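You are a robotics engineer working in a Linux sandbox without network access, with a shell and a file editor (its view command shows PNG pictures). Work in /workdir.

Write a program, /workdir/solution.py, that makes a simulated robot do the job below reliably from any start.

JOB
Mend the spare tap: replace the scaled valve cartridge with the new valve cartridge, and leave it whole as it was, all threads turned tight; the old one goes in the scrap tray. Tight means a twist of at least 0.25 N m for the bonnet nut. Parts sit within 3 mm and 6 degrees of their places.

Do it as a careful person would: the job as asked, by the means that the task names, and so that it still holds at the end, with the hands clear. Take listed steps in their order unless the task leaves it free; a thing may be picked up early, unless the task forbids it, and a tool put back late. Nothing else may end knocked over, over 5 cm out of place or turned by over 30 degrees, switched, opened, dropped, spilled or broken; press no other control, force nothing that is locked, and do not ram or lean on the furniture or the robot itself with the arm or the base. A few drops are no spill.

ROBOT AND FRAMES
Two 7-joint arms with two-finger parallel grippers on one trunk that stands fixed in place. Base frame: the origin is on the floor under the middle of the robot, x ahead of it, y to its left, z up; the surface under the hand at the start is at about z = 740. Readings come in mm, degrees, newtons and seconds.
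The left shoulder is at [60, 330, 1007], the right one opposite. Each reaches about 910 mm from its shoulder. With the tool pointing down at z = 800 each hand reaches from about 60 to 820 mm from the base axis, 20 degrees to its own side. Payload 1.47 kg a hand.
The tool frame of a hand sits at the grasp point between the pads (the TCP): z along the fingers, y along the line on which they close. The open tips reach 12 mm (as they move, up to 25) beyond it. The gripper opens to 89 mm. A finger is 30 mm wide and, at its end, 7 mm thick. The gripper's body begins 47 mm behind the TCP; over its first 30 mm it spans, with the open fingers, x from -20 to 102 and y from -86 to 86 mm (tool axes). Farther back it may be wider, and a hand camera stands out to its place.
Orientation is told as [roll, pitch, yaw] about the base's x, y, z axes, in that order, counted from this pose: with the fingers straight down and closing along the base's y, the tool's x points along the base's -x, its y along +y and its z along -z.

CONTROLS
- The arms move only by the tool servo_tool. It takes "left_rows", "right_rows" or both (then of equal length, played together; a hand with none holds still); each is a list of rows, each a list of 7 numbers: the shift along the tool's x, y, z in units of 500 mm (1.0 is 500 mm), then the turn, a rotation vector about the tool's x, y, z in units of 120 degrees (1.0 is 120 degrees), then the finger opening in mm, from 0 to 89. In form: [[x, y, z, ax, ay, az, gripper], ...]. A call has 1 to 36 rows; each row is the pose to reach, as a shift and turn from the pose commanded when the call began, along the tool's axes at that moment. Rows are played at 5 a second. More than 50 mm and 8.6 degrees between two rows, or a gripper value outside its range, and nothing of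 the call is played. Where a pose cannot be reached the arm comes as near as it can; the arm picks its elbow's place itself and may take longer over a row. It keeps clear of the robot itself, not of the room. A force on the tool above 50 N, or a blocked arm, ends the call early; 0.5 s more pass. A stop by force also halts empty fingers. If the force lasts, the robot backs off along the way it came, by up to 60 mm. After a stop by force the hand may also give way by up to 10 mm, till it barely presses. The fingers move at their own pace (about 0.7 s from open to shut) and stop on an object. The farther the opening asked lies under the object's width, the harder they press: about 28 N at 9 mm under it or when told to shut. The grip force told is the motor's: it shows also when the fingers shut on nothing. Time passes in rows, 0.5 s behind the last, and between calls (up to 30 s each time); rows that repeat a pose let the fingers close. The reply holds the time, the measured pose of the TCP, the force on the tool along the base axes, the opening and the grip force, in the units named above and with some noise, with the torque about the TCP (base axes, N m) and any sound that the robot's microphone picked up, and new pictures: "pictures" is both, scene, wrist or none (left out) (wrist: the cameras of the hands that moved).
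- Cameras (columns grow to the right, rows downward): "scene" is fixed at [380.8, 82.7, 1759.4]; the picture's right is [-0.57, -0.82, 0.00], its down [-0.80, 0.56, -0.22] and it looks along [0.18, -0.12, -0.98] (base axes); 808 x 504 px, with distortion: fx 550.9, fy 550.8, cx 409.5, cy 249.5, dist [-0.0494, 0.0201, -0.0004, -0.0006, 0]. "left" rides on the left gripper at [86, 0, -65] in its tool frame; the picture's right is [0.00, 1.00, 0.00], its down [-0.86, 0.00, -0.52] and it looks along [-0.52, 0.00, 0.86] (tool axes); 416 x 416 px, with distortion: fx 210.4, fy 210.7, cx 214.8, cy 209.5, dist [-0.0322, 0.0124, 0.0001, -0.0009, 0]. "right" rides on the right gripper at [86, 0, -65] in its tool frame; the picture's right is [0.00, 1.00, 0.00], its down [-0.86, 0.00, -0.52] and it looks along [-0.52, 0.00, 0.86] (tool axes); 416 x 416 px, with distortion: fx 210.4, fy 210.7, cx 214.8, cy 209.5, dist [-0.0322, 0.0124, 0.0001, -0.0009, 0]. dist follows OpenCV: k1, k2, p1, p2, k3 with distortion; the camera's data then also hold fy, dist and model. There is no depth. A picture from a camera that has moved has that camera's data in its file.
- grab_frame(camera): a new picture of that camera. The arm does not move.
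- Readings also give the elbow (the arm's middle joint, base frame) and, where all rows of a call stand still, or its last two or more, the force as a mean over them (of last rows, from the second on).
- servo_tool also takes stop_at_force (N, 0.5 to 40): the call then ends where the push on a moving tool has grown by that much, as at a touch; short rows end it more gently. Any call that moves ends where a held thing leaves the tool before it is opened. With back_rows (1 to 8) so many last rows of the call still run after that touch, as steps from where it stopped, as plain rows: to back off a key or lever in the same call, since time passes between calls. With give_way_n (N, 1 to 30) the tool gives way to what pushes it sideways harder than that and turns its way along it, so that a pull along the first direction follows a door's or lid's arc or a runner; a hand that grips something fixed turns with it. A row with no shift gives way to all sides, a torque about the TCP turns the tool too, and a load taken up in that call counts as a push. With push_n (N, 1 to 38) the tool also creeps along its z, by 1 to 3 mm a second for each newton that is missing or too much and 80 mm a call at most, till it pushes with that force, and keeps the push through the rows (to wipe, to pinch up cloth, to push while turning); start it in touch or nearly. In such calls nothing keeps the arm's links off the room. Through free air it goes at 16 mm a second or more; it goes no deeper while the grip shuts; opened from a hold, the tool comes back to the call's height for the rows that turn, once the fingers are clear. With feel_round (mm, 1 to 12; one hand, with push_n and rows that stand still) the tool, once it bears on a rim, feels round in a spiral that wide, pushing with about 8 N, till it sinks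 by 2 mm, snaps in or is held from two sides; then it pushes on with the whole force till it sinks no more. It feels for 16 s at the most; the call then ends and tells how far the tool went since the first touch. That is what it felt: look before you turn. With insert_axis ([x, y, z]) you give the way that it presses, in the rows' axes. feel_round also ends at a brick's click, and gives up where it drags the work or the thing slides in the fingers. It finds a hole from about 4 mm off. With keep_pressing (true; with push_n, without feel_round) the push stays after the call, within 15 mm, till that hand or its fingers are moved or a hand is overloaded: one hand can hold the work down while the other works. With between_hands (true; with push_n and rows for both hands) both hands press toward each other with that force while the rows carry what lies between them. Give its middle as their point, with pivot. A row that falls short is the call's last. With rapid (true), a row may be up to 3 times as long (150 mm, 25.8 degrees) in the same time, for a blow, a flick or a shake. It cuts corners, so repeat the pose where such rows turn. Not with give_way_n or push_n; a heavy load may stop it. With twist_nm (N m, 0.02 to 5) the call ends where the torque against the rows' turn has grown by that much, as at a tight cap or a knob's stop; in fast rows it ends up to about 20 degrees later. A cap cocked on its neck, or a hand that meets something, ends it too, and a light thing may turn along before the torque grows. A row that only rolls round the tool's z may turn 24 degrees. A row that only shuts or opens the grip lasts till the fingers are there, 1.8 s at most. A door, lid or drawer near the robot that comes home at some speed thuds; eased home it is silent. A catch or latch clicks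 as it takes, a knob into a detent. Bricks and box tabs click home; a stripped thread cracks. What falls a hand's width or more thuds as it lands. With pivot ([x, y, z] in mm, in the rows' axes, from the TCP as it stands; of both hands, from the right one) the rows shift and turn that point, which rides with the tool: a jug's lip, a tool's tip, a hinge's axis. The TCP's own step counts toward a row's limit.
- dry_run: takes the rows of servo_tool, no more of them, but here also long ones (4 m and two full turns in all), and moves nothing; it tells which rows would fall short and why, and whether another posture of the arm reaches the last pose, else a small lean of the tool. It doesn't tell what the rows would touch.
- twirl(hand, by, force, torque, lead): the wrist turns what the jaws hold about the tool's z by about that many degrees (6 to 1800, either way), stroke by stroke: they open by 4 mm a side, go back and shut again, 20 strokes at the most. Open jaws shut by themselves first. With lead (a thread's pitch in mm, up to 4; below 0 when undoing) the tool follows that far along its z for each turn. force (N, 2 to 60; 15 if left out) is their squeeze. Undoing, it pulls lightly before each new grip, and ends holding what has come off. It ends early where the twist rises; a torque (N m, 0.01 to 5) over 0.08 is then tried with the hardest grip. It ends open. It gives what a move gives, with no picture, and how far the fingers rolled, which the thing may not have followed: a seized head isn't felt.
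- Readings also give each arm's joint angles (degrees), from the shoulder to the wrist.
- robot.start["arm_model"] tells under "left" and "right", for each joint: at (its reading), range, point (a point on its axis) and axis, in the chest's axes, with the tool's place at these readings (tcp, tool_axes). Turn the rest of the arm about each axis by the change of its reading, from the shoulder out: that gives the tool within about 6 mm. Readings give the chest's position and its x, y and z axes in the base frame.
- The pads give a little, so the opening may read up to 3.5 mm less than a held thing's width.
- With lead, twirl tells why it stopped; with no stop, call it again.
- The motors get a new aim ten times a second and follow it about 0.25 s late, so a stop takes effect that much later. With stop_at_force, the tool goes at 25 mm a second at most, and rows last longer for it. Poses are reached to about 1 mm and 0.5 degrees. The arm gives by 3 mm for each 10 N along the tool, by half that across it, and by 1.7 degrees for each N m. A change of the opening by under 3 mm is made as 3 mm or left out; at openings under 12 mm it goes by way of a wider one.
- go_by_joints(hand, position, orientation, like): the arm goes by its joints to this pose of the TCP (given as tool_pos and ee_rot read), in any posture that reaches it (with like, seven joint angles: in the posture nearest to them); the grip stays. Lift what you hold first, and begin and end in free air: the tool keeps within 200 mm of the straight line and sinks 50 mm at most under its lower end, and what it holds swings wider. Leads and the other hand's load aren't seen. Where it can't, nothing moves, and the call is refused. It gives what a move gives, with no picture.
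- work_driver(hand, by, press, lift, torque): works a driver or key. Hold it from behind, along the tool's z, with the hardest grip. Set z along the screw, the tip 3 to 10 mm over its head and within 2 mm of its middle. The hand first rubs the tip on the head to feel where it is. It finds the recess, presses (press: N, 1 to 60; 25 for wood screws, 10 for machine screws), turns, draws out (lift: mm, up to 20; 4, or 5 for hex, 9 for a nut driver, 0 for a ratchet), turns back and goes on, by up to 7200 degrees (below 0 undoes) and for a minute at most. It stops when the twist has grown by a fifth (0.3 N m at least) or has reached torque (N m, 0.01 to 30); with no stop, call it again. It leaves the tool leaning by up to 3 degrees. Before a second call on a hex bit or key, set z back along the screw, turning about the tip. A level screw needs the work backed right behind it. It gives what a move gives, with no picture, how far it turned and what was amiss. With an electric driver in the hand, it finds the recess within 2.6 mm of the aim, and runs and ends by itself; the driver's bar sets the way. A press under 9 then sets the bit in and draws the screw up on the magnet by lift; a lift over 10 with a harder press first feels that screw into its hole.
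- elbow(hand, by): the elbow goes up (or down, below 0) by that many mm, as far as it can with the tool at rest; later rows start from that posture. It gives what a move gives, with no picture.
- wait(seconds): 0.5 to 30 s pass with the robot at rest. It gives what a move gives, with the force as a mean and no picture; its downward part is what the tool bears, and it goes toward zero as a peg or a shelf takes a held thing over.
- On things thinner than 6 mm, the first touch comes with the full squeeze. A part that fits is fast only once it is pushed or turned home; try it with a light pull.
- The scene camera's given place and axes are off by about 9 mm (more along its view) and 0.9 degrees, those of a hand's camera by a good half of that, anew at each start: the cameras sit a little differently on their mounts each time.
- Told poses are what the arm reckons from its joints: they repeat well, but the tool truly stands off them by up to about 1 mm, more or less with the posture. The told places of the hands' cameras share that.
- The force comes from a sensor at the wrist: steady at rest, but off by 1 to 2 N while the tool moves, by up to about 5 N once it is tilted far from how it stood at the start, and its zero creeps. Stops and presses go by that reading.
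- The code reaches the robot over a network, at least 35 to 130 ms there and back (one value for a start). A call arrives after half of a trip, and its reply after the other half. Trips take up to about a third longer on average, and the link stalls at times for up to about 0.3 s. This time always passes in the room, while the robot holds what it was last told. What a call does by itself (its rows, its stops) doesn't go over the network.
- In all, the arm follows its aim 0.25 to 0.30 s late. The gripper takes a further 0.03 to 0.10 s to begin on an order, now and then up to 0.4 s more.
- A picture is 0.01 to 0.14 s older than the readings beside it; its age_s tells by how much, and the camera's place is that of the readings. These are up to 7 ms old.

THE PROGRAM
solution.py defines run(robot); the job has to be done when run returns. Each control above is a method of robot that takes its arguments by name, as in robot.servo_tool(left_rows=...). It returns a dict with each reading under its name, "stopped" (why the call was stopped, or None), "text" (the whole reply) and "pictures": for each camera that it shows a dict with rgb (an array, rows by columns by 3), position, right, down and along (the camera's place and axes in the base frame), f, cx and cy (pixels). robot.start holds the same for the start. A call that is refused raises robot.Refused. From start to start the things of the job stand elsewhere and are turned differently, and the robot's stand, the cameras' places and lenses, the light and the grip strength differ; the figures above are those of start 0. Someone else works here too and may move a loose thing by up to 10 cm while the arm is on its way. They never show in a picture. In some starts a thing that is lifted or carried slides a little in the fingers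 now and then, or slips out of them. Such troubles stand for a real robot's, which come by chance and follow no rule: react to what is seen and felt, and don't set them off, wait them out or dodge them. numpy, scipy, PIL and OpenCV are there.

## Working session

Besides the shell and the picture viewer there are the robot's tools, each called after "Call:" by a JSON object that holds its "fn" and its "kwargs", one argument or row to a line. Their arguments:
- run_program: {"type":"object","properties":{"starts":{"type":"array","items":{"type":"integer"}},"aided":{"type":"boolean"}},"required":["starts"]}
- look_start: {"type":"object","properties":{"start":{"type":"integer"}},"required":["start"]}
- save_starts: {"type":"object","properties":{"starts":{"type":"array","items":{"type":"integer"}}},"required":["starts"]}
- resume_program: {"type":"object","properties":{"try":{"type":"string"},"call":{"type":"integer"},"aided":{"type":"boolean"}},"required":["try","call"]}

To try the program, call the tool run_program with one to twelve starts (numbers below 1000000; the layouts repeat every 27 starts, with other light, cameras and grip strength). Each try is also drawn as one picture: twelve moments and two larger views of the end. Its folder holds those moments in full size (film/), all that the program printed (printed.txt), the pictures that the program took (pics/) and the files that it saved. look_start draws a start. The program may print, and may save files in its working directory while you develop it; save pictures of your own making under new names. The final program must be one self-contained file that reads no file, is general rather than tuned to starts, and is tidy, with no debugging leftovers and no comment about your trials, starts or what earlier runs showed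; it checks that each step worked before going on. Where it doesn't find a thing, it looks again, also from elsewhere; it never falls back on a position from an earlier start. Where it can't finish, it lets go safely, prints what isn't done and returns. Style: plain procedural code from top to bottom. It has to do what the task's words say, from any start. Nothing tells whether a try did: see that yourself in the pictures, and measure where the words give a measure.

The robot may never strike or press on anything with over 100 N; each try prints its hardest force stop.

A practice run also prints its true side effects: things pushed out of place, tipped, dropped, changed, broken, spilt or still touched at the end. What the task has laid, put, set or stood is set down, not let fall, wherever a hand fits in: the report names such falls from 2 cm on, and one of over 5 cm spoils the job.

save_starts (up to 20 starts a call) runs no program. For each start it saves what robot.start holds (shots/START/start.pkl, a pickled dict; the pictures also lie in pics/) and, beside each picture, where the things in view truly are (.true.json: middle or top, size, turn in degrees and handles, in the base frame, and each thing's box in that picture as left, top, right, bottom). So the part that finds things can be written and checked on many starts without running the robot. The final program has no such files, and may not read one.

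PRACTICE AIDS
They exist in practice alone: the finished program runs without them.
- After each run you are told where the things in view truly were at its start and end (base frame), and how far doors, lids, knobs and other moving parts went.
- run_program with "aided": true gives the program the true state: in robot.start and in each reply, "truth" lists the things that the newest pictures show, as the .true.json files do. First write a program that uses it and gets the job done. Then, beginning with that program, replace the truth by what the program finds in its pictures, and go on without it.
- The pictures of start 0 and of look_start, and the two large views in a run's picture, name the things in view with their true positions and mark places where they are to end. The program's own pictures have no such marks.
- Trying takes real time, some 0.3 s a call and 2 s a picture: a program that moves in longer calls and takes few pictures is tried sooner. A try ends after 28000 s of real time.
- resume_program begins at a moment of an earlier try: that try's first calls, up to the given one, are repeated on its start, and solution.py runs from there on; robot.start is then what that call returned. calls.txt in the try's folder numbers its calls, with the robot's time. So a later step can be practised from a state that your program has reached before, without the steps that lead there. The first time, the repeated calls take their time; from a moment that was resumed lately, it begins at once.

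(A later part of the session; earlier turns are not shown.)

```bash
cd /workdir; cat dev/p2_move.py
```

```text
# ---------------------------------------------------------------- the arms

def call(control, **arguments):
    reply = getattr(state['robot'], control)(**arguments)
    readings.update(reply)
    return reply


def arm_bearing(hand, point):
    return bearing(point - SHOULDERS[hand])


def wrist_turn(hand, point, yaw):
    """The wrist's turn: 180 with the camera away from the shoulder, its stops near 0 and 360."""
    return (yaw - arm_bearing(hand, point)) % 360


def pose(hand):
    point = np.array(readings[hand + '_tool_pos'], float)
    _, tilt, yaw = readings[hand + '_ee_rot']
    return point, arm_bearing(hand, point) + wrist_turn(hand, point, yaw), tilt


def hand_frame(hand):
    roll, tilt, yaw = readings[hand + '_ee_rot']
    return tool_frame(yaw, tilt, roll)


def height(hand):
    return readings[hand + '_tool_pos'][2]


def force(hand):
    return np.array(readings[hand + '_contact_force'], float)


def spare_reach(hand, points, yaw, tilt):
    """How far the arm is from being stretched at these poses; below 0 it can't be there."""
    fingers = tool_frame(yaw, tilt)[:, 2]
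    back = SHOULDERS[hand] - (points - 247 * fingers)
    sideways = back - (back @ fingers)[..., None] * fingers
    span = np.linalg.norm(back - 76 * sideways / np.linalg.norm(sideways, axis=-1, keepdims=True), axis=-1)
    return np.minimum(643 - span, span - 250)


def play(hand, rows, **options):
    """Plays rows of (point, frame, opening), and notices if a held part has been lost."""
    point, frame = pose(hand)[0], hand_frame(hand)
    table = np.array([[*frame.T @ (goal - point) / 500,
                       *Rotation.from_matrix(frame.T @ axes).as_rotvec(degrees=True) / 120, opening]
                      for goal, axes, opening in rows])
    reply = call('servo_tool', **{hand + '_rows': table.tolist()}, **options)
    state['opening'][hand] = rows[-1][2]
    if hand in held and readings[hand + '_width'] < held[hand][3] - 8:
        name = held.pop(hand)[0]
        if apart(pose(hand)[0], tap_point()) < 20:
            mounted.add(name)
        else:
            missing[name] = pose(hand)[0]
            fallen.add(name)
        raise Setback(f'the {LABELS[name]} slipped out of the fingers')
    return reply


def set_opening(hand, opening):
    if abs(state['opening'][hand] - opening) > 1:
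        play(hand, [(pose(hand)[0], hand_frame(hand), opening)])


def nudge(hand, shift, turn=0.0, pace=40.0, **options):
    """Shifts the hand's aim, by at most pace in a row, and turns it about the vertical."""
    point, frame, shift = pose(hand)[0], hand_frame(hand), np.asarray(shift, float)
    count = max(1, int(np.ceil(np.linalg.norm(shift) / pace)))
    rows = [(point + shift * k / count, turned(UP, turn * k / count) @ frame, state['opening'][hand])
            for k in range(1, count + 1)]
    return play(hand, rows + rows[-1:], **options)


def yield_sideways(hand, rise=0.0):
    """A small step up or down that also gives way to sideways forces."""
    return nudge(hand, at_height(np.clip(0.25 * (force(hand) - state['tare']), -1.5, 1.5), rise))


def lower(hand, z):
    """Goes slowly straight down to z, or until a touch is felt twice at the same height."""
    for _ in range(6):
        before = height(hand)
        stopped = nudge(hand, UP * max(z - before, -80), pace=2.5, stop_at_force=3.5)['stopped']
        if before - height(hand) < 1 if stopped else before - z < 80:
            break


def between(start, goal):
    """Poses on the straight way from start to goal, one for each row."""
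    count = max(1, int(np.ceil(max(np.linalg.norm(goal[0] - start[0]) / 40,
                                   (abs(goal[1] - start[1]) + abs(goal[2] - start[2])) / 7.5))))
    return [tuple(a + (b - a) * k / count for a, b in zip(start, goal)) for k in range(1, count + 1)]


def move(hand, point, yaw, tilt=0.0, within=5.0):
    """Goes straight to a pose through free air."""
    goal = (point, arm_bearing(hand, point) + wrist_turn(hand, point, yaw), tilt)
    for _ in range(5):
        way = between(pose(hand), goal)[:20]
        reply = play(hand, [(p, tool_frame(y, t), state['opening'][hand]) for p, y, t in way])
        if reply['stopped']:
            raise Setback(f'the {hand} hand met something')
        off = np.linalg.norm(pose(hand)[0] - point)
        askew = Rotation.from_matrix(hand_frame(hand).T @ tool_frame(yaw, tilt)).magnitude()
        if off < within and np.degrees(askew) < max(within / 2, 0.4):
            return
    if off > 5 or np.degrees(askew) > 3:
        raise Setback(f'the {hand} hand fell short of its goal')


# ---------------------------------------------------------------- keeping clear

def tap_yaw():
    return bearing(things['plate'][1][:, 0])


def tap_point(x=0.0, y=0.0, z=HOVER):
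    middle, frame = things['plate']
    return at_height(middle + frame @ (state['axis'] + [x, y, 0]), z)


def tap_balls():
    """Balls (x, y, z, radius) that cover the tap's body and spout."""
    local = [(0, 0, z, 28) for z in (25, 50, 70, 90)] + [(x, 0, 30, 16) for x in (40, 60, 80)]
    local += [(80, y, z, 9) for y, low in ((0, 50), (70, 150)) for z in range(low, 171, 15)]
    local += [(80, 35 - 35 * np.cos(a), 170 + 35 * np.sin(a), 9) for a in np.linspace(0, np.pi, 9)]
    return np.array([[*tap_point(x, y, TABLE + z), radius] for x, y, z, radius in local])


def obstacles(skip=None):
    """Balls that cover the tap, the rims of its plate and of the trays, and the loose parts."""
    balls = list(tap_balls()) if 'plate' in things else [[*BENCH - 500 * UP, 0]]
    for name, (middle, frame) in things.items():
        if name in OBLONGS:
            rim = np.concatenate(oblong(-2 * UP, OBLONGS[name]['half'] - 2))
            balls += [[*middle + frame @ point, 2] for point in rim]
        elif name != skip:
            end = frame[:, 2] * max(PARTS[name]['length'] / 2 - 0.7 * PARTS[name]['radius'], 0)
            balls += [[*middle + end * side, PARTS[name]['radius'] * 1.1] for side in (-1, 0, 1)]
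    return np.array(balls)


def hand_boxes(opening, load=None):
    """Boxes (middle, half size) in the tool's frame that cover the hand and what it holds."""
    side = opening / 2
    boxes = [([0, 0, 7], [16, side + 8, 18]), ([0, 0, -22], [18, side + 25, 13]), ([0, 0, -58], [20, side + 46, 23]),
             ([0, 0, -104], [40, 55, 57]), ([-49, 0, -103], [11, 40, 25]), ([74, 0, -70], [36, 30, 26]),
             ([0, 0, -230], [55, 55, 70])]
    if load:
        part, along = PARTS[load[0]], np.abs(load[2][:, 2])
        boxes.append((load[1], along * part['length'] / 2 + np.sqrt(np.abs(1 - along ** 2)) * part['radius']))
    return np.array(boxes, float)


def clearance(points, yaw, tilt, boxes, balls):
    """The least gap between the hand at each of these points and the obstacles."""
    local = (balls[:, :3] - np.asarray(points)[..., None, :]) @ tool_frame(yaw, tilt)
    outside = np.maximum(np.abs(local[..., None, :] - boxes[:, 0]) - boxes[:, 1], 0)
    return (np.linalg.norm(outside, axis=-1).min(-1) - balls[:, 3]).min(-1)


def travel(hand, point, yaw, tilt=0.0):
    """Goes to a pose by the shortest way that keeps clear, after the other hand has withdrawn."""
    if state['busy'] == OTHER[hand]:
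        rest(OTHER[hand])
    state['busy'] = hand
    start, goal = pose(hand), (point, arm_bearing(hand, point) + wrist_turn(hand, point, yaw), tilt)
    boxes, balls = hand_boxes(readings[hand + '_width'], held.get(hand)), obstacles()
    routes = [[goal]]
    top = max(start[0][2], point[2])
    for z in sorted({top, max(top, HOVER), max(top, TABLE + 290)}):
        halfway = (start[0] + point) / 2
        vias = [halfway] + [halfway + far * toward(angle) for far in (70, 140, 220) for angle in range(0, 360, 45)]
        for via in vias:
            up, over = (at_height(start[0], z), *start[1:]), (at_height(point, z), *goal[1:])
            for turn_by in (start, goal):
                middle = (at_height(via, z), *turn_by[1:])
                routes += [[middle, goal], [up, middle, over, goal]]

    def length(route):
        return sum(np.linalg.norm(b[0] - a[0]) + 10 for a, b in zip([start] + route, route))

    def gap(route):
        poses = [each for a, b in zip([start] + route, route) for each in between(a, b)]
        if any(spare_reach(hand, *each) < 0 or not 12 < each[1] - arm_bearing(hand, each[0]) < 348 for each in poses[:-1]):
            return -99
        return min(clearance(*each, boxes, balls) for each in poses)

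    wanted = min(25, clearance(*start, boxes, balls) - 2, clearance(*goal, boxes, balls) - 2)
    routes.sort(key=length)
    route = next((each for each in routes if gap(each) >= wanted), None) or max(routes, key=gap)
    if gap(route) < min(wanted, 5):
        raise Setback(f'no clear way for the {hand} hand')
    for each in route:
        if len(between(pose(hand), each)) > 1 or np.linalg.norm(pose(hand)[0] - each[0]) > 2:
            move(hand, *each)


def take_home_posture(hand):
    point, yaw = HOMES[hand]
    side = 1 if hand == 'right' else -1
    like = [side * arm_bearing(hand, point), 10, 0, 85, 0, 85, side * (180 - wrist_turn(hand, point, yaw))]
    call('go_by_joints', hand=hand, position=point.tolist(), orientation=[0, 0, yaw], like=list(map(float, like)))


def rest(hand):
    """Withdraws a hand to its place high at the side."""
    if state['busy'] == hand:
        travel(hand, *HOMES[hand])
        take_home_posture(hand)
        state['busy'] = None


# ---------------------------------------------------------------- finding things

def look(camera):
    picture = call('grab_frame', camera=camera)['pictures'][camera]
    if camera == 'scene':
        axes = np.stack([picture[key] for key in ('right', 'down', 'along')], 1)
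        return prepare(picture, picture['position'], axes, fixed=True)
    point, frame = pose(camera)[0], hand_frame(camera)
    view = prepare(picture, point + frame @ state['lens'][camera], frame @ CAMERA_AXES)
    boxes = hand_boxes(readings[camera + '_width'], held.get(camera))
    for middle, half in (*boxes[:3], *boxes[7:]):
        corners = point + (middle + half * lattice(*[(-1, 1)] * 3).reshape(-1, 3)) @ frame.T
        cv2.fillConvexPoly(view['unhidden'], cv2.convexHull(project(view, corners).astype(np.int32)), 0)
    return view


def calibrate(hand):
    """Learns where a hand's camera truly sits from how it shows the open finger pads."""
    set_opening(hand, 89)
    point, yaw = HOMES[hand]
    for turn in (0, 0.5, 1):
        if turn:
            travel(hand, point, yaw * (1 + turn))
        frame = hand_frame(hand)
        view = look(hand)
        score, seen, _ = fit([view], 'pads', pose(hand)[0], frame, [13, 13, 13], axes=frame)
        if score > SEEN['pads']:
            state['lens'][hand] = CAMERA_PLACE - frame.T @ (seen - pose(hand)[0])
            view['place'] = pose(hand)[0] + frame @ state['lens'][hand]
            return view
    raise Failure(f'the {hand} camera does not show the fingers')


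def overviews():
    """Pictures of the whole bench, from one place after another."""
    for hand in HOMES:
        rest(hand)
    yield look('scene')
    for hand, y in (('right', -40), ('right', -340), ('left', 240)):
        travel(hand, np.array([560.0, y, TABLE + 340]), 180, 30)
        yield look(hand)


def search(view, name, around=BENCH, span=520):
    """The best fit of the plate, a tray or the new cartridge in its holder, among the patches of its colour."""
    if name in OBLONGS:
        places = patches(view, name, at_height(around, OBLONGS[name]['top']), span, 4)
        fits = [fit([view], name, place, np.eye(3), [55, 55, 0], 180 if name == 'plate' else 90) for place in places]
    else:
        places = patches(view, name, at_height(around, OBLONGS['spares']['floor'] + PARTS[name]['length'] / 2), span, 4)
        fits = [fit([view], name, place, np.eye(3), [15, 15, 0]) for place in places if apart(place, things['plate'][0]) > 90]
    return max(fits, key=lambda found: found[0], default=(0, None, None))


def find_on_bench(name, views=()):
    for view in itertools.chain(views, overviews()):
        score, middle, frame = search(view, name)
        if score > SEEN[name]:
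            things[name] = middle, frame
            missing.pop(name, None)
            return view
    raise Failure(f'the {LABELS[name]} was not found')


def find_tap(views=()):
    """Finds the tap's plate; while the head is on, it tells which end of the plate is which."""
    view = find_on_bench('plate', views)
    if 'head' in mounted:
        middle, frame = things['plate']
        things['plate'] = middle, max((frame, turned(UP, 180) @ frame), key=lambda each: fit(
            [view], 'head', at_height(middle - each @ PLATE_MIDDLE, PARTS['head']['seat']), np.eye(3), [8, 8, 0])[0])


def map_bench(views):
    """For a lattice of spots: how deep each lies within the mat and within the bare bench top."""
    spots = lattice(np.arange(200, 900, 5), np.arange(-600, 600, 5), [TABLE])[:, :, 0]

    def depth(*names):
        seen = np.max([sample(likeness(view, name), project(view, spots)) for view in views for name in names], 0)
        mask = cv2.morphologyEx((seen > 0.65).astype(np.uint8), cv2.MORPH_CLOSE, np.ones((3, 3), np.uint8))
        return 5 * cv2.distanceTransform(np.pad(mask, 1), cv2.DIST_L2, 5)[1:-1:4, 1:-1:4].ravel()

    state['bench'] = spots[::4, ::4].reshape(-1, 3), depth('mat'), depth('mat', 'wood')


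def lies_in(name, point, margin=0.0):
    """Whether a point is over the plate or a tray, by a margin from its rim."""
    middle, frame = things[name]
    return bool((np.abs((frame.T @ (point - middle))[:2]) < OBLONGS[name]['half'] - margin).all())


def floor_at(point):
    return next((OBLONGS[name]['floor'] for name in OBLONGS if name in things and lies_in(name, point)), TABLE)


def viewpoint(hand, target, distance, unlike=None):
    """A pose with the target well in the camera's view, turned away from the yaw unlike."""
    boxes, balls = hand_boxes(89), obstacles()
    options = []
    for tilt, extra, turn in itertools.product((0, 30), (0, 70, 150), range(45, 316, 30)):
        yaw = arm_bearing(hand, target) + turn
        sight = CAMERA_PLACE + (distance + extra) * np.array([-0.4, 0, 0.92])
        point = target - tool_frame(yaw, tilt) @ sight
        if spare_reach(hand, point, yaw, tilt) > 0 and 30 < wrist_turn(hand, point, yaw) < 330 \
                and clearance(point, yaw, tilt, boxes, balls) > 25:
            swing = abs(turn - 180) / 4 if unlike is None else 2 * abs(abs((yaw - unlike + 180) % 360 - 180) - 120)
            options.append((extra + 2 * tilt + swing, (point, yaw, tilt)))
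    return min(options, key=lambda option: option[0], default=(0, None))[1]


def view_of(target, distance, count=1):
    """Up to count pictures of a place from different sides, by whichever hand gets there."""
    for hand in sorted(HOMES, key=lambda each: apart(SHOULDERS[each], target) - 150 * (each == state['busy'])):
        views, place = [], viewpoint(hand, target, distance)
        while place and len(views) < count:
            set_opening(hand, 89)
            travel(hand, *place)
            views.append(look(hand))
            place = viewpoint(hand, target, distance, place[1])
        if views:
            return views
    return []


def study(views, name, place, span):
    """The best fit of a part near a place: standing, lying or upside down, but not within the tap."""
    part, floor, tap = PARTS[name], floor_at(place), tap_balls()
    ways = [(part['length'] / 2, np.eye(3), 0)]
    ways += [(part['radius'], turned(UP, angle) @ turned([0, 1, 0], 90), 45) for angle in (0, 90, 180, 270)]
    if name in ('head', 'nut'):
        ways.append((part['length'] / 2, turned([0, 1, 0], 180), 0))
    fits = [fit(views, name, at_height(place, floor + z), frame, [span, span, 0], turn) for z, frame, turn in ways]
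    fits = [found for found in fits if (np.linalg.norm(tap[:, :3] - found[1], axis=1) > tap[:, 3]).all()]
    return max(fits, key=lambda found: found[0], default=(0, place, None))


def changes(view, before):
    """Places where the bench differs between two pictures of the fixed camera."""
    gap = view['logs'] - before['logs']
    gap = np.linalg.norm(gap - np.median(gap, (0, 1)), axis=2)
    points = lattice(steps(330, 4), steps(560, 4), [18])[:, :, 0] + BENCH
    return peaks(cv2.GaussianBlur(sample(gap, project(view, points)), (0, 0), 3) - 0.08, points, 10, 50)


def parts_near(point, distance):
    return [name for name in PARTS if name in things and apart(things[name][0], point) < distance]


def measure_trays(point):
    """Takes a close look at the trays that are near a point."""
    for name, around in (('tray', things['tray'][0]), ('spares', state['spares'])):
        if apart(point, around) < np.hypot(*OBLONGS[name]['half']) + 70 and (name == 'tray' or name not in things):
            for view in view_of(around, 330):
                found = fit([view], name, at_height(around, OBLONGS[name]['top']), np.eye(3), [60, 60, 0], 90)
                if found[0] > SEEN[name]:
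                    things[name] = found[1:]


def sightings(name):
    """Close looks at the places where a missing part may be, the likeliest first."""
    tried = []
    for view in overviews():
        places = patches(view, name, BENCH + 20 * UP, 520, 3)
        if view['fixed']:
            places += changes(view, state['first view'])
        guesses = [study([view], name, place, 25) for place in places]
        guesses.sort(key=lambda guess: 0.4 * len(parts_near(guess[1], 35)) + apart(guess[1], missing[name]) / 2000 - guess[0])
        for _, place, _ in guesses[:5 if view['fixed'] else 2]:
            if all(apart(place, each) > 30 for each in tried):
                tried.append(place)
                views = view_of(place, 200, 2)
                if views:
                    yield study(views, name, place, 45)[:2], views


def locate(name):
    """Finds a part that has been moved or has fallen, and how it lies."""
    best, place = SEEN[name], None
    for (score, middle), close_views in sightings(name):
        if score > max(best, SURE * bool(parts_near(middle, 30))):
            best, place, views = score, middle, close_views
        if best > SURE:
            break
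    if place is None:
        raise Failure(f'the {LABELS[name]} was not found')
    for other in parts_near(place, PARTS[name]['radius'] + 12):
        missing[other] = things.pop(other)[0]
    measure_trays(place)
    things[name] = study(views, name, place, 25)[1:]
    del missing[name]
```

```bash
cd /workdir; cat dev/p3_job.py
```

```text
# ---------------------------------------------------------------- picking up and setting down

def stands(name):
    return things[name][1][2, 2] > 0.9


def grip_point(name, yaw, tilt, shift):
    """Where to grip a loose part; a negative tilt is the grip for tipping it up by a quarter turn."""
    part, (middle, frame) = PARTS[name], things[name]
    lying = abs(frame[2, 2]) < 0.5
    rise = 0 if lying else part['hold'] * (1 if tilt == 0 else 0.45)
    fingers = FINGER_TIP * np.cos(np.radians(tilt)) + 15 * abs(np.sin(np.radians(tilt)))
    if tilt < 0:
        shift -= max(0, 29 - (part['length'] / 2 if lying else part['radius']))
    return at_height(middle, max(middle[2] + rise, floor_at(middle) + fingers + 1)) + shift * toward(yaw)


def grip_width(name, frame, yaw):
    """A part's width between the fingers: its length if they take it by its ends."""
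    return PARTS[name]['length'] if abs(frame[:, 2] @ toward(yaw + 90)) > 0.7 else 2 * PARTS[name]['radius']


def choose_grip(hand, name, tilt, shifts):
    """The best (yaw, tilt, shift) at which this hand can take a loose part, if there is one."""
    middle, frame = things[name]
    liked = arm_bearing(hand, middle) + 180 if tilt else tap_yaw() + bearing(frame[:, 0]) * (name == 'head')
    if abs(frame[2, 2]) > 0.5:
        yaws = liked + np.arange(0, 360, 15)
    else:
        yaws = bearing(frame[:, 2]) + np.array([180] if tilt < 0 else [180, 0, 90, 270])
    balls, options = obstacles(skip=name), []
    for yaw, shift in itertools.product(yaws, shifts):
        way = grip_point(name, yaw, tilt, shift) + np.outer([0, 15, 35, 65], UP)
        gap = clearance(way, yaw, tilt, hand_boxes(grip_width(name, frame, yaw) + SLACK), balls).min()
        failed = any(apart(place, middle) < 10 and abs(toward(yaw) @ toward(angle)) > 0.9 for place, angle in state['missed'])
        if gap > 0 and not failed and spare_reach(hand, way, yaw, tilt).min() > 0 and 25 < wrist_turn(hand, middle, yaw) < 335:
            cost = abs((yaw - liked + 180) % 360 - 180) + 5 * abs(shift) - 20 * min(gap, 15)
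            options.append((cost + 200 * abs(frame[:, 2] @ toward(yaw + 90)), (yaw, tilt, shift)))
    return min(options, default=(0, None))[1]


def recheck(hand, name, span):
    """Looks at a loose part once more and notes where it is; gives how far off it was."""
    before, frame = things[name]
    score, middle, frame = fit([look(hand)], name, before, frame, [span, span, 0], 0 if abs(frame[2, 2]) > 0.5 else 15)
    if score < SEEN[name] * (1.8 if name == 'head' and stands(name) else 0.85):
        missing[name] = things.pop(name)[0]
        raise Setback(f'the {LABELS[name]} is not where it was')
    things[name] = middle, frame
    return apart(before, middle)


def take_hold(hand, name, middle, frame):
    """Shuts the fingers on a part and tells whether they hold it."""
    state['tare'], opening = force(hand), state['opening'][hand]
    set_opening(hand, 0)
    width, tool = readings[hand + '_width'], hand_frame(hand)
    if not -4 < width - grip_width(name, frame, pose(hand)[1]) < 2:
        set_opening(hand, opening)
        return False
    held[hand] = name, tool.T @ (middle - pose(hand)[0]) * [1, 0, 1], tool.T @ frame, width
    return True


def pick(hand, name, tilt, shifts=(0, 9, -9)):
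    """Takes a loose part with this tilt; tells whether this hand has a way to do so."""
    for _ in range(3):
        grip = choose_grip(hand, name, tilt, shifts)
        if grip is None:
            return False
        yaw = grip[0]
        set_opening(hand, grip_width(name, things[name][1], yaw) + SLACK)
        travel(hand, grip_point(name, *grip) + 65 * UP, yaw, tilt)
        if recheck(hand, name, 40 if stands(name) else 12) < 6:
            break
    point = grip_point(name, *grip)
    move(hand, point + 65 * UP, yaw, tilt, within=1.5)
    lower(hand, point[2])
    blocked = height(hand) > point[2] + 6
    if not blocked and stands(name):
        recheck(hand, name, 6)
        move(hand, at_height(grip_point(name, *grip), height(hand)), yaw, tilt, within=1)
    if blocked or not take_hold(hand, name, *things[name]):
        missing[name] = things.pop(name)[0]
        state['missed'].append((missing[name], yaw))
        raise Setback(f'the fingers missed the {LABELS[name]}')
    del things[name]
    nudge(hand, 45 * UP)
    return True


def release_point(hand, spots, yaw, tilt):
    """Where the tool is when the part that it holds rests on these spots."""
    name, offset, frame, _ = held[hand]
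    tool = tool_frame(yaw, tilt)
    steep = abs((tool @ frame)[2, 2])
    rise = steep * PARTS[name]['length'] / 2 + np.sqrt(abs(1 - steep ** 2)) * PARTS[name]['radius']
    return spots + rise * UP - tool @ offset


def set_down(hand, spot, yaw, tilt):
    name, offset, frame, width = held[hand]
    point = release_point(hand, spot, yaw, tilt)
    travel(hand, point + (55 if spot[2] > TABLE else 40) * UP, yaw, tilt)
    lower(hand, point[2] - 10)
    if height(hand) > point[2] + 22:
        state['taken'].append(spot)
        raise Setback(f'something is in the way under the {LABELS[name]}')
    tool = tool_frame(yaw, tilt)
    things[name] = at_height(pose(hand)[0] + tool @ offset, (point + tool @ offset)[2]), tool @ frame
    del held[hand]
    fallen.discard(name)
    set_opening(hand, width + SLACK)
    nudge(hand, 65 * UP)
    if 0.2 < abs(things[name][1][2, 2]) < 0.98:
        missing[name] = things.pop(name)[0]
    else:
        recheck(hand, name, 12)


def park(hand, tilt, next_hand):
    """Sets the held part down on a free spot, on the mat if possible, that next_hand reaches too."""
    name = held[hand][0]
    spots, on_mat, on_bare = state['bench']
    upright = (tool_frame(0, tilt) @ held[hand][2])[2, 2] > 0.9
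    usable = (on_bare > 35) & (spare_reach(next_hand, spots + 110 * UP, 0, 0) > 15)
    for spot in state['taken']:
        usable &= np.linalg.norm(spots - spot, axis=1) > 60
    spots, on_mat, on_bare = spots[usable], on_mat[usable], on_bare[usable]
    boxes, balls = hand_boxes(held[hand][3] + SLACK), obstacles()
    room = (np.linalg.norm((balls[:, :3] - spots[:, None])[..., :2], axis=2) - balls[:, 3]).min(1)
    plain = (np.linalg.norm((spots - pose(hand)[0])[:, :2], axis=1) / 2 + 4 * np.maximum(60 - on_mat, 0)
             + 4 * np.maximum(80 - on_bare, 0) + 3 * np.maximum((90 if upright else 130) - room, 0))
    if upright and tilt < 50:
        yaws = pose(hand)[1] + np.array([0, 30, -30, 60, -60, 90, -90])
    else:
        endwise = abs(held[hand][2][1, 2]) > 0.7
        yaws = arm_bearing(hand, BENCH) + np.array([180, 155, 205] if endwise else [90, 270, 115, 245])
    options = []
    for index, yaw in enumerate(yaws):
        points = release_point(hand, spots, yaw, tilt)
        gap = np.minimum(*(clearance(points + z * UP, yaw, tilt, boxes, balls) for z in (0, 65)))
        turn = (yaw - bearing((points - SHOULDERS[hand]).T)) % 360
        good = (gap > 12) & (spare_reach(hand, points + 65 * UP, yaw, tilt) > 10) & (abs(turn - 180) < 145)
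        costs = plain + 10 * index + 4 * np.maximum(35 - gap, 0)
        options += [(cost, tuple(spot), yaw) for cost, spot in zip(costs[good], spots[good])]
    if not options:
        raise Failure(f'there is no free spot for the {LABELS[name]}')
    _, spot, yaw = min(options)
    set_down(hand, np.array(spot), yaw, tilt)


def bring_within_reach(name, next_hand):
    """Moves a loose part to a roomy spot of next_hand's, tipping it toward upright if asked and possible."""
    tilts = (0, 30, 45) if name == 'old' or stands(name) else (-30, 0, 30, 45)
    for tilt, hand in itertools.product(tilts, (next_hand, OTHER[next_hand])):
        if pick(hand, name, tilt):
            return park(hand, 60 if tilt < 0 else tilt, next_hand)
    raise Failure(f'no hand can take the {LABELS[name]} where it lies')


def fetch(hand, name):
    """Takes a loose part upright into this hand."""
    for _ in range(7):
        if name in missing:
            locate(name)
        if stands(name) and pick(hand, name, 0, shifts=[0]):
            return
        bring_within_reach(name, hand)
    raise Failure(f'the {LABELS[name]} could not be stood up')


# ---------------------------------------------------------------- work on the tap

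def worker():
    """The hand that works on the tap: the right one unless only the left one reaches."""
    reach = {hand: spare_reach(hand, tap_point(), 0, 0) for hand in HOMES}
    return 'right' if reach['right'] > 0 or reach['right'] > reach['left'] else 'left'


def see_tap(hand):
    """Notes where the tap is now; gives the picture and how far its spout has gone."""
    view, before = look(hand), tap_point(80)
    middle, frame = things['plate']
    found = fit([view], 'plate', middle, frame, [60, 60, 0], 12)
    if found[0] < SEEN['plate']:
        found = fit([view], 'plate', middle, frame, [130, 130, 0], 60)
    if found[0] < SEEN['plate']:
        missing['plate'] = middle
        raise Setback('the tap is not where it was')
    things['plate'] = found[1:]
    return view, apart(before, tap_point(80))


def visit_tap(hand):
    """Brings the hand over the tap's axis, from the side away from the spout; gives its picture."""
    for _ in range(3):
        travel(hand, tap_point(*STAND_OFF), tap_yaw())
        if see_tap(hand)[1] < 40:
            break
    if worker() != hand:
        raise Setback(f'the tap is out of the {hand} hand\'s reach')
    for _ in range(3):
        move(hand, tap_point(), tap_yaw())
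        view, moved = see_tap(hand)
        if moved < 8:
            return view
    raise Setback('the tap does not stay in place')


def leave_tap(hand):
    nudge(hand, UP * (HOVER - height(hand)))
    move(hand, tap_point(*STAND_OFF), tap_yaw())


def learn_axis(view):
    """Takes the tap's axis, counted from its plate, from the middle of the head."""
    score, middle, _ = fit([view], 'head', tap_point(z=PARTS['head']['seat']), np.eye(3), [8, 8, 0])
    if score > 2 * SEEN['head']:
        state['axis'] = things['plate'][1].T @ (middle - things['plate'][0]) * [1, 1, 0]


def stroke_ends(hand):
    """The least and greatest yaw at which the hand is clear of the spout and of the wrist's stops."""
    arm, turn = arm_bearing(hand, tap_point()), wrist_turn(hand, tap_point(), tap_yaw())
    return arm + max(turn - 52, 25), arm + min(turn + 52, 335)


def stroke(hand, start, end, pace, **options):
    """Lets go of the nut, goes to the yaw start, grips it again and turns it to end, following the thread."""
    (point, yaw, _), frame = pose(hand), hand_frame(hand)
    back = np.linspace(0, start - yaw, 7)
    rows = [(point, frame @ turned(UP, -angle), 52) for angle in (*back, back[-1])]
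    play(hand, rows + [(*rows[-1][:2], 0)])
    (point, yaw, _), frame = pose(hand), hand_frame(hand)
    angles = np.linspace(0, end - yaw, 2 + int(abs(end - yaw) / pace))
    rows = [(point + UP * angle * PITCH / 360, frame @ turned(UP, -angle), 0) for angle in angles[1:]]
    reply = play(hand, rows, **options)
    return abs(pose(hand)[1] - yaw), reply['stopped']


def unscrew(hand):
    """Turns the nut until a light pull lifts it."""
    low, high = stroke_ends(hand)
    for count in range(int(2200 / (high - low))):
        stroke(hand, low, high, 20 if count else 7)
        yield_sideways(hand)
        before = height(hand)
        nudge(hand, 4 * UP)
        if height(hand) > before + 2.5 and force(hand)[2] - state['tare'][2] > -3.5:
            return
        nudge(hand, -4 * UP)
    raise Setback('the bonnet nut does not come off')


def pull(hand):
    """Pulls straight up, a little harder at each step, until the part comes free."""
    start = height(hand)
    for _ in range(30):
        yield_sideways(hand, 2)
        load = state['tare'][2] - force(hand)[2]
        if height(hand) > start + 6 and load < 4:
            return
        if load > 40 or height(hand) > start + 26:
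            break
    nudge(hand, UP * (start - height(hand) - load / 2), stop_at_force=40)
    raise Setback('the part does not come off the tap')


def extract(name):
    """Takes a part off the tap and holds it above; gives the hand."""
    hand, part = worker(), PARTS[name]
    set_opening(hand, part['opening'])
    view = visit_tap(hand)
    if name == 'head':
        learn_axis(view)
    move(hand, tap_point(), tap_yaw(), within=0.7)
    lower(hand, part['seat'] + part['hold'])
    if not take_hold(hand, name, tap_point(z=part['seat']), np.eye(3)):
        mounted.remove(name)
        missing[name] = tap_point()
        raise Setback(f'the {LABELS[name]} is not on the tap')
    load = held.pop(hand)
    if name == 'nut':
        unscrew(hand)
    pull(hand)
    held[hand] = (name, part['hold'] * UP, *load[2:])
    mounted.remove(name)
    nudge(hand, UP * (HOVER - height(hand)))
    return hand


def check_hold(hand, view):
    """Measures how far the held part has slid in the fingers."""
    name, offset, frame, width = held[hand]
    point, tool = pose(hand)[0], hand_frame(hand)
    score, middle, _ = fit([view], name, point + tool @ offset, tool @ frame, [0, 0, 16], axes=tool)
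    if score < SEEN[name] or abs(tool[:, 2] @ (middle - point) - PARTS[name]['hold']) > 8:
        raise Setback(f'the {LABELS[name]} has shifted in the fingers')
    held[hand] = name, tool.T @ (middle - point), frame, width


def lower_onto_tap(hand):
    """Lowers the held part into its place, feeling for the way where it meets a rim."""
    name, offset = held[hand][:2]
    part = PARTS[name]
    seated = tap_point(z=part['seat']) - tool_frame(tap_yaw()) @ offset
    move(hand, at_height(seated, HOVER), tap_yaw(), within=0.6)
    state['tare'] = force(hand)
    for _ in range(3):
        lower(hand, seated[2] - 3)
        if height(hand) < seated[2] + part['engaged']:
            break
        nudge(hand, np.zeros(3), push_n=9, feel_round=4)
    if height(hand) > seated[2] + part['engaged'] + 3:
        raise Setback(f'the {LABELS[name]} does not go into its place')
    del held[hand]
    mounted.add(name)


def press_home(hand, name):
    """Presses a part down with the shut fingertips and checks that it is at its seat."""
    part = PARTS[name]
    home = part['seat'] + part['length'] / 2 + FINGER_TIP
    set_opening(hand, part['opening'])
    move(hand, tap_point(z=home + part['engaged'] + 7), tap_yaw(), within=1)
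    set_opening(hand, 0)
    state['tare'] = force(hand)
    lower(hand, home - 4)
    snapped = False
    for _ in range(20):
        snapped = 'snap' in yield_sideways(hand, -2.5)['text'] or snapped
        push = force(hand)[2] - state['tare'][2]
        if push > 36 or push > 12 and (snapped or name == 'new') and height(hand) < home + 2:
            break
    if abs(height(hand) - home) > 2.5:
        raise Setback(f'the {LABELS[name]} does not go home')
    nudge(hand, UP * push / 2)


def screw_tight(hand):
    """Runs the nut down its thread and tightens it by the measured twist."""
    low, high = stroke_ends(hand)
    set_opening(hand, 52)
    nudge(hand, UP * (PARTS['nut']['seat'] + PARTS['nut']['hold'] + 3 * PITCH - height(hand)))
    zero, total, twist, stops = readings[hand + '_moment'][2], 0.0, 0.0, 0
    while total < 1900 and stops < 6 and twist < TIGHT:
        near = total + high - low > 950
        angle, stopped = stroke(hand, high, low, 4 if near else 12, twist_nm=0.15 if near else 0.25)
        total, stops = total + angle, stops + bool(stopped)
        for _ in range(16 if stopped else 0):
            twist = max(twist, readings[hand + '_moment'][2] - zero)
            if twist > TIGHT or pose(hand)[1] < low - 6:
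                break
            nudge(hand, np.zeros(3), -2)
        if twist < TIGHT:
            yield_sideways(hand)
    if twist < 0.8 * TIGHT or total < 800:
        raise Setback('the bonnet nut does not run down its thread and get tight')


# ---------------------------------------------------------------- the job

def scrap_pose(hand, tilts):
    """A spot in the tray with the yaw and tilt at which this hand reaches it, if it does."""
    middle = at_height(things['tray'][0], OBLONGS['tray']['floor'])
    arm = arm_bearing(hand, middle)
    boxes, balls = hand_boxes(PARTS['old']['length'] + SLACK), obstacles(skip='old')
    for tilt, nearer, turn in itertools.product(tilts, (0, 20), (180, 210, 150, 240, 120, 270, 90)):
        spot = middle - nearer * toward(arm)
        way = spot + np.outer([35, 110], UP)
        if spare_reach(hand, way, arm + turn, tilt).min() > 5 and clearance(way, arm + turn, tilt, boxes, balls).min() > 3:
            return spot, arm + turn, tilt
    return None


def put_in_tray(hand, tilts):
    for _ in range(3):
        place = scrap_pose(hand, tilts)
        if place is None:
            break
        travel(hand, place[0] + 110 * UP, *place[1:])
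        view, before = look(hand), things['tray'][0]
        found = fit([view], 'tray', *things['tray'], [40, 40, 0], 10)
        if found[0] < 0.8 * SEEN['tray']:
            found = search(view, 'tray', before, 160)
        if found[0] < 0.8 * SEEN['tray']:
            break
        things['tray'] = found[1:]
        if apart(before, found[1]) < 35 and scrap_pose(hand, tilts):
            return set_down(hand, *scrap_pose(hand, tilts))
    missing['tray'] = things['tray'][0]
    raise Setback('the scrap tray is not where it was')


def take_off(name):
    """Takes a part off the tap and sets it aside; the old cartridge goes straight to the tray if in reach."""
    if name not in mounted:
        return locate(name) if name in missing else None
    hand = extract(name)
    leave_tap(hand)
    if name == 'old' and scrap_pose(hand, (0,)):
        put_in_tray(hand, (0,))
    else:
        park(hand, 0, 'left' if name == 'old' else hand)


def scrap(name):
    """Sets the old cartridge down in the tray; one that has fallen in is picked up and set down again."""
    for _ in range(5):
        if name in missing:
            locate(name)
        inside = lies_in('tray', things[name][0])
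        if inside and name not in fallen:
            return
        hand = min(HOMES, key=lambda each: apart(SHOULDERS[each], things['tray'][0]))
        place = scrap_pose(hand, (0, 30, 45, 55))
        if place is None:
            raise Failure('no hand reaches the scrap tray')
        if any(pick(hand, name, tilt) for tilt in ([place[2]] if stands(name) else [0, place[2]])):
            put_in_tray(hand, (place[2], 45, 55))
        elif inside:
            return
        else:
            bring_within_reach(name, hand)
    raise Failure('the old cartridge does not stay in the scrap tray')


def put_on(name):
    hand = worker()
    if name in mounted:
        extract(name)
        leave_tap(hand)
    else:
        fetch(hand, name)
    check_hold(hand, visit_tap(hand))
    lower_onto_tap(hand)
    if name == 'nut':
        screw_tight(hand)
    else:
        press_home(hand, name)
    set_opening(hand, PARTS[name]['opening'] if name == 'nut' else 0)
    leave_tap(hand)


def let_go():
    """Sets down what the working hand holds and lifts it clear."""
    hand = state['busy']
    if hand is None:
        return
    if hand not in held and readings[hand + '_grasp_force'] > 5:
        set_opening(hand, min(89, readings[hand + '_width'] + 20))
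    if 'plate' in things and apart(pose(hand)[0], tap_point()) < 20 and height(hand) < HOVER + 10:
        leave_tap(hand)
    elif height(hand) < TABLE + 100:
        nudge(hand, UP * (TABLE + 110 - height(hand)))
    if hand in held:
        axis = held[hand][2][:, 2]
        park(hand, min((0, 30, 45, 60), key=lambda tilt: abs(np.sin(2 * np.arccos((tool_frame(0, tilt) @ axis)[2].clip(-1, 1))))), hand)


def persist(step, name):
    """Does a step, and again after each setback."""
    for attempt in range(8):
        try:
            if attempt:
                let_go()
            if 'plate' in missing:
                find_tap()
            if 'tray' in missing:
                find_on_bench('tray')
            return step(name)
        except (Setback, state['robot'].Refused) as setback:
            print(f'Setback: {setback}.')
    raise Failure('it went wrong too often')


def survey(_):
    """Brings both hands to their places, calibrates their cameras and finds the things of the job."""
    for hand in HOMES:
        if height(hand) < TABLE + 340:
            nudge(hand, UP * (TABLE + 350 - height(hand)))
    for hand in sorted(HOMES, key=lambda each: -abs(pose(each)[0][1])):
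        take_home_posture(hand)
    views = [look('scene')] + [calibrate(hand) for hand in HOMES]
    state['first view'] = views[0]
    map_bench(views)
    find_tap(views)
    find_on_bench('tray', views)
    find_on_bench('new', views)
    state['spares'] = things['new'][0]


def run(robot):
    for record in (readings, state, things, held, mounted, fallen, missing):
        record.clear()
    readings.update(robot.start)
    mounted.update(('head', 'nut', 'old'))
    state.update(robot=robot, busy=None, axis=-PLATE_MIDDLE, taken=[], missed=[], tare=np.zeros(3),
                 opening={hand: min(89, readings[hand + '_width']) for hand in HOMES},
                 lens={hand: CAMERA_PLACE for hand in HOMES})
    todo = [('find the tap, the scrap tray and the new cartridge', survey, None),
            ('pull the tap head off', take_off, 'head'),
            ('unscrew the bonnet nut', take_off, 'nut'),
            ('pull the old cartridge out', take_off, 'old'),
            ('put the old cartridge in the scrap tray', scrap, 'old'),
            ('put the new cartridge in', put_on, 'new'),
            ('screw the bonnet nut on tight', put_on, 'nut'),
            ('press the tap head on', put_on, 'head')]
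    try:
        while todo:
            persist(*todo[0][1:])
            print(f'Done: {todo.pop(0)[0]}.')
    except Failure as failure:
        print(f'Stopped: {failure}. Not done: ' + '; '.join(step[0] for step in todo) + '.')
    for _ in range(3):
        try:
            let_go()
            for hand in HOMES:
                rest(hand)
            return
        except (Setback, Failure, robot.Refused) as trouble:
            print(f'While withdrawing: {trouble}.')
```

```bash
cd /workdir/dev; cat ed.py build.sh hooks.py hooks_drop.py hooks_cycle.py; diff p1_old.py p1_see.py
```

```text
def sub(f, a, b):
    f={1:'/workdir/dev/p1_see.py',2:'/workdir/dev/p2_move.py',3:'/workdir/dev/p3_job.py'}.get(f,f)
    s=open(f).read(); assert s.count(a)==1, (f,a,s.count(a)); open(f,'w').write(s.replace(a,b))
#!/bin/bash
cd /workdir; cat dev/p1_see.py dev/p2_move.py dev/p3_job.py > dev/main.py
cat dev/main.py "$@" > solution.py; python3 -c "import ast;ast.parse(open('/workdir/solution.py').read())"


# ================= development hooks
import pickle as _pk, time as _time, sys as _sys
np.set_printoptions(suppress=True, precision=1, linewidth=200)
_N = {'call': 0, 'pic': 0, 'truth': {}}
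_NAMES = {'head': 'tap head', 'nut': 'bonnet nut', 'old': 'scaled valve cartridge', 'new': 'new valve cartridge', 'plate': 'spare tap', 'tray': 'scrap tray', 'spares': 'spares tray'}
import builtins as _b
_LOG = open('log.txt', 'w', buffering=1)
def _log(*a): _b.print(*a, file=_LOG)
def print(*a):
    _log(*a)
    if not a[0].startswith('Done'): _b.print('[#%d]' % _N['call'], *a)
_SKIP = ("left_", "right_", "left joints allow", "right joints allow", 'clock', 'chest', 'stops so far')
def _stack():
    f, o = _sys._getframe(2), []
    while f:
        n = f.f_code.co_name
        if f.f_globals is globals() and n[0] not in '_<' and n not in ('run', 'persist', 'play', 'call', 'look'): o.append(n)
        f = f.f_back
    return '/'.join(o[:3][::-1])
_call0 = call
def _call(control, **a):
    r = _call0(control, **a); _N['call'] += 1
    if control == 'grab_frame':
        _N['truth'] = {t['name']: t for t in r.get('truth') or []}
        return r
    h = a.get('hand') or ('left' if 'left_rows' in a else 'right')
    x = ' | '.join(l for l in r['text'].split('\n') if not l.startswith(_SKIP))[:260]
    j = ' J' + ' '.join('%d' % v for v in r[h + '_joint angles']) if control != 'servo_tool' or 'travel' in _stack() else ''
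    _log('#%d t%.0f %s %s' % (_N['call'], r['clock'], h[0], _stack()), *r[h + '_tool_pos'], '|', *r[h + '_ee_rot'], '|F', *r[h + '_contact_force'], '|M', *r[h + '_moment'], '|w', r[h + '_width'], r[h + '_grasp_force'], j, x)
    return r
call = _call
_look0 = look
def _look(camera):
    v = _look0(camera); _N['pic'] += 1; v['n'] = _N['pic']; v['truth'] = _N['truth']
    tag = _stack().replace('/', '-')
    keep = {k: v[k] for k in v if k not in ('logs', 'slopes', 'tint', 'likeness', 'truth', 'unhidden')}
    _pk.dump({'pic': keep, 'truth': _N['truth'], 'r': {k: x for k, x in readings.items() if k not in ('pictures', 'truth')}, 'things': dict(things), 'held': dict(held), 'axis': state['axis'], 'camera': camera, 'mounted': set(mounted)}, open('%03d_%s_%s.pkl' % (v['n'], camera, tag), 'wb'))
    return v
look = _look
_fit0 = fit
def _fit(views, name, *a, **k):
    s, m, F = _fit0(views, name, *a, **k); T = views[-1]['truth']; o = ''
    if 'search' in _stack() or 'study' in _stack(): return s, m, F
    t = T.get(_NAMES.get(name))
    if t and name == 'plate':
        A = at_height(t['centre'], 0) + turned(UP, t['yaw']) @ [-30.3, -6.3, 0]
        o = 'axis err %s yaw err %.1f' % ((m + F @ state['axis'] - A)[:2], bearing(F[:, 0]) - t['yaw'])
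    elif t: o = 'err %s truth tilt %s yaw %s' % (m - t['centre'], t['tilt'], t['yaw'])
    _log('   FIT pic%d %s %s %.2f' % (views[-1]['n'], _stack(), name, s), m, 'up %.1f head %.0f' % (F[2, 2], bearing(F[:, 2] if name in PARTS else F[:, 0])), o)
    return s, m, F
fit = _fit
_study0 = study
def _study(views, name, *a):
    s, m, F = _study0(views, name, *a); t = views[-1]['truth'].get(_NAMES[name])
    if F is not None: _log('   STUDY pic%d n%d %s %.2f' % (views[-1]['n'], len(views), name, s), m, 'up %.1f head %.0f' % (F[2, 2], bearing(F[:, 2])), 'err %s truth tilt %s yaw %s' % (m - t['centre'], t['tilt'], t['yaw']) if t else '')
    return s, m, F
study = _study

# ---- development: lets parts fall, to exercise the recovery
_rng = np.random.default_rng()
_DROPS = {'head': 1, 'nut': 1, 'old': 1, 'new': 1}
_P = {'head': 0.15, 'nut': 0.15, 'old': 0.22, 'new': 0.35}
_play0 = play
def _play(hand, rows, **o):
    f = _sys._getframe(1)
    if hand in held and not o and _DROPS[held[hand][0]] and len(rows) > 2 and f.f_code.co_name == 'move' and _rng.random() < _P[held[hand][0]]:
        name = held[hand][0]; _DROPS[name] -= 1
        k = _rng.integers(1, len(rows)); w = held[hand][3]
        rows = rows[:k] + [(p, F, w + 5) for p, F, _ in rows[k:k + 2]]
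        rows += [(*rows[-1][:2], w + 5), (*rows[-1][:2], 0)]
        print('DROP %s at %s' % (name, rows[k][0]))
    return _play0(hand, rows, **o)
play = _play

# ---- development: repeated falls and recoveries
_rng = np.random.default_rng()
_ARM = {'name': None, 'left': 0}
_play0 = play
def _play(hand, rows, **o):
    f = _sys._getframe(1)
    if hand in held and held[hand][0] == _ARM['name'] and not o and f.f_code.co_name in ('move', 'nudge') and len(rows) > 1:
        if _ARM['left'] < len(rows) - 1:
            name = _ARM['name']; _ARM['name'] = None
            k = _ARM['left']; w = held[hand][3]
            rows = rows[:k] + [(p, F, w + 5) for p, F, _ in rows[k:k + 2]]
            rows += [(*rows[-1][:2], w + 5), (*rows[-1][:2], 0)]
            print('DROP %s at %s' % (name, rows[k][0]))
        else: _ARM['left'] -= len(rows) - 1
    return _play0(hand, rows, **o)
play = _play
def _tour(name):
    if name == 'old':
        bring_within_reach('old', 'left'); return scrap('old')
    hand = worker(); fetch(hand, name); visit_tap(hand); leave_tap(hand); park(hand, 0, hand)
def _mend(name):
    hand = worker()
    if name in mounted: return take_off(name)
    fetch(hand, name); park(hand, 0, hand)
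_persist0 = persist
def _persist(step, name):
    if step is scrap:
        lost = set()
        for n in _CYCLE:
            if n in lost: continue
            t0 = readings['clock']; _ARM.update(name=n, left=int(_rng.integers(0, 12)))
            try:
                try:
                    while _ARM['name']: _tour(n)
                except Setback as e:
                    _log('Setback', e); _ARM['name'] = None; let_go()
                _persist0(scrap if n == 'old' else _mend, n)
                print('RECOVERED %s in %.0f s' % (n, readings['clock'] - t0))
            except Failure as e:
                print('LOST %s: %s' % (n, e)); lost.add(n); _ARM['name'] = None
                try: let_go()
                except Exception as e: print('let_go', e)
    return _persist0(step, name)
persist = _persist
_CYCLE = ['head', 'nut', 'new', 'old'] * 2
163,164c163,167
<         label = oblong([30, -47.5, 0], [31.5, 8.5]) if name == 'plate' else []
<         return oblong(np.zeros(3), OBLONGS[name]['half']), label
---
>         border, marks = [], oblong([30, -47.5, 0], [31.5, 8.5]) if name == 'plate' else []
>         for line in oblong(np.zeros(3), OBLONGS[name]['half']):
>             side_shows = (eye - line.mean(0)) @ line.mean(0) > 0
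>             border.append(line - side_shows * (OBLONGS[name]['top'] - TABLE) * UP)
>         return border, marks
185a189,190
>     if name == 'nut' and np.hypot(eye[0], eye[1]) < -0.45 * eye[2]:
>         marks.append(arc(4.6, 12, 0, 2 * np.pi))
```

```bash
cd /workdir/dev; cat t7.py show.sh seg.sh rv.py; cat ../runs/020_start14/printed.txt | head -50
```

```text
import glob,sys,time,re,collections; sys.path.insert(0,'dev')
from rv import *
res=collections.defaultdict(list)
for d in sorted(glob.glob('runs/01[89]_*')+glob.glob('runs/020_*')):
    fs=sorted(glob.glob(d+'/*see_tap.pkl'))[:8]+sorted(glob.glob(d+'/*put_in_tray.pkl'))[:2]+sorted(glob.glob(d+'/*measure_trays*.pkl'))[:5]
    for f in fs:
        v,D=load(f)
        for name in (['plate'] if 'see_tap' in f else ['tray'] if 'put_in' in f else ['tray','spares']):
            t=D['truth'].get(NAMES.get(name,'spares tray'))
            if not t: continue
            R=M.turned(M.UP,t['yaw']); c=M.at_height(t['centre'],M.OBLONGS[name]['top'])
            if name=='plate': c=c+R@[-0.3,-1.3,0]
            if 'measure' in f and np.linalg.norm(M.project(v,c)-[210,180])>60: continue
            s,m,F=M.fit([v],name,c,R,[20,20,0],5)
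            key=name+(' over' if name=='plate' and M.apart(M.pose(D['camera'])[0],c)<60 else ' meas' if 'measure' in f else '')
            res[key].append([s,*(R.T@(m-c))[:2],np.linalg.norm(m-c),M.bearing(F[:,0])-t['yaw']])
np.set_printoptions(precision=2)
for k,v in res.items(): v=np.array(v); print(k,len(v),'mean',v.mean(0),'sd',v.std(0),'min score %.2f max err %.1f'%(v[:,0].min(),v[:,3].max()))
#!/bin/bash
# usage: show.sh run from to
sed -n "$2,$3p" /workdir/runs/$1/log.txt | sed -e 's/stopped in row \([0-9]*\) ([a-z]* hand): the force on the tool changed by as much as was asked.*/STOP(f) r\1/' -e 's/; the commanded pose.*//' | cut -c1-${4:-190}
#!/bin/bash
# usage: seg.sh run fromcall tocall [width] : condensed log
awk -v a=$2 -v b=$3 '/^#[0-9]/{n=substr($1,2)+0} n>=a&&n<=b' /workdir/runs/$1/log.txt | grep -v "travel/move\|set_opening\|take_home\|STUDY pic[0-9]* n1 " | sed -e 's/stopped in row \([0-9]*\) ([a-z]* hand): the force on the tool changed by as much as was asked.*/STOP/' -e 's/; the commanded pose.*//' -e 's/|M[^|]*//' -e 's/bring_within_reach/bwr/' -e 's/ truth tilt/ tt/' | cut -c1-${4:-150}
# replay helper: load a pickled picture as a view with the present code
import sys,pickle,numpy as np,importlib.util
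spec=importlib.util.spec_from_file_location('M','/workdir/dev/main.py'); M=importlib.util.module_from_spec(spec); spec.loader.exec_module(M)
np.set_printoptions(suppress=True,precision=1,linewidth=200)
NAMES = {'head': 'tap head', 'nut': 'bonnet nut', 'old': 'scaled valve cartridge', 'new': 'new valve cartridge', 'plate': 'spare tap', 'tray': 'scrap tray'}
def load(f):
    d=pickle.load(open(f,'rb')); p=d['pic']; cam=d['camera']
    M.readings.clear(); M.readings.update(d['r']); M.things.clear(); M.things.update(d['things']); M.held.clear(); M.held.update(d['held'])
    M.mounted.clear(); M.mounted.update(d['mounted'])
    M.state.update(axis=d['axis'])
    if cam!='scene': M.state['lens']={cam:M.hand_frame(cam).T@(p['place']-M.pose(cam)[0])}
    M.call=lambda control,**a:{'pictures':{cam:{k:v for k,v in p.items() if k not in('place','axes','fixed')}}}
    return M.look(cam),d
[#142] DROP head at [510.9 -73.4 849.5]
[#168] RECOVERED head in 62 s
[#178] DROP nut at [508.1  14.9 833.8]
[#209] RECOVERED nut in 81 s
[#222] DROP new at [ 561.4 -157.8  899.5]
[#274] RECOVERED new in 118 s
[#301] DROP old at [ 460.1 -218.7  800.1]
[#335] RECOVERED old in 121 s
[#348] DROP head at [522.3 -68.8 874.6]
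[#375] RECOVERED head in 81 s
[#389] DROP nut at [625.4 -49.7 900. ]
[#401] LOST nut: no hand can take the bonnet nut where it lies
[#410] DROP new at [ 548.9 -198.7  862.6]
[#457] RECOVERED new in 119 s
[#485] DROP old at [610.6  91.4 827.6]
[#516] RECOVERED old in 110 s
[#548] Stopped: no hand can take the bonnet nut where it lies. Not done: screw the bonnet nut on tight; press the tap head on.
```

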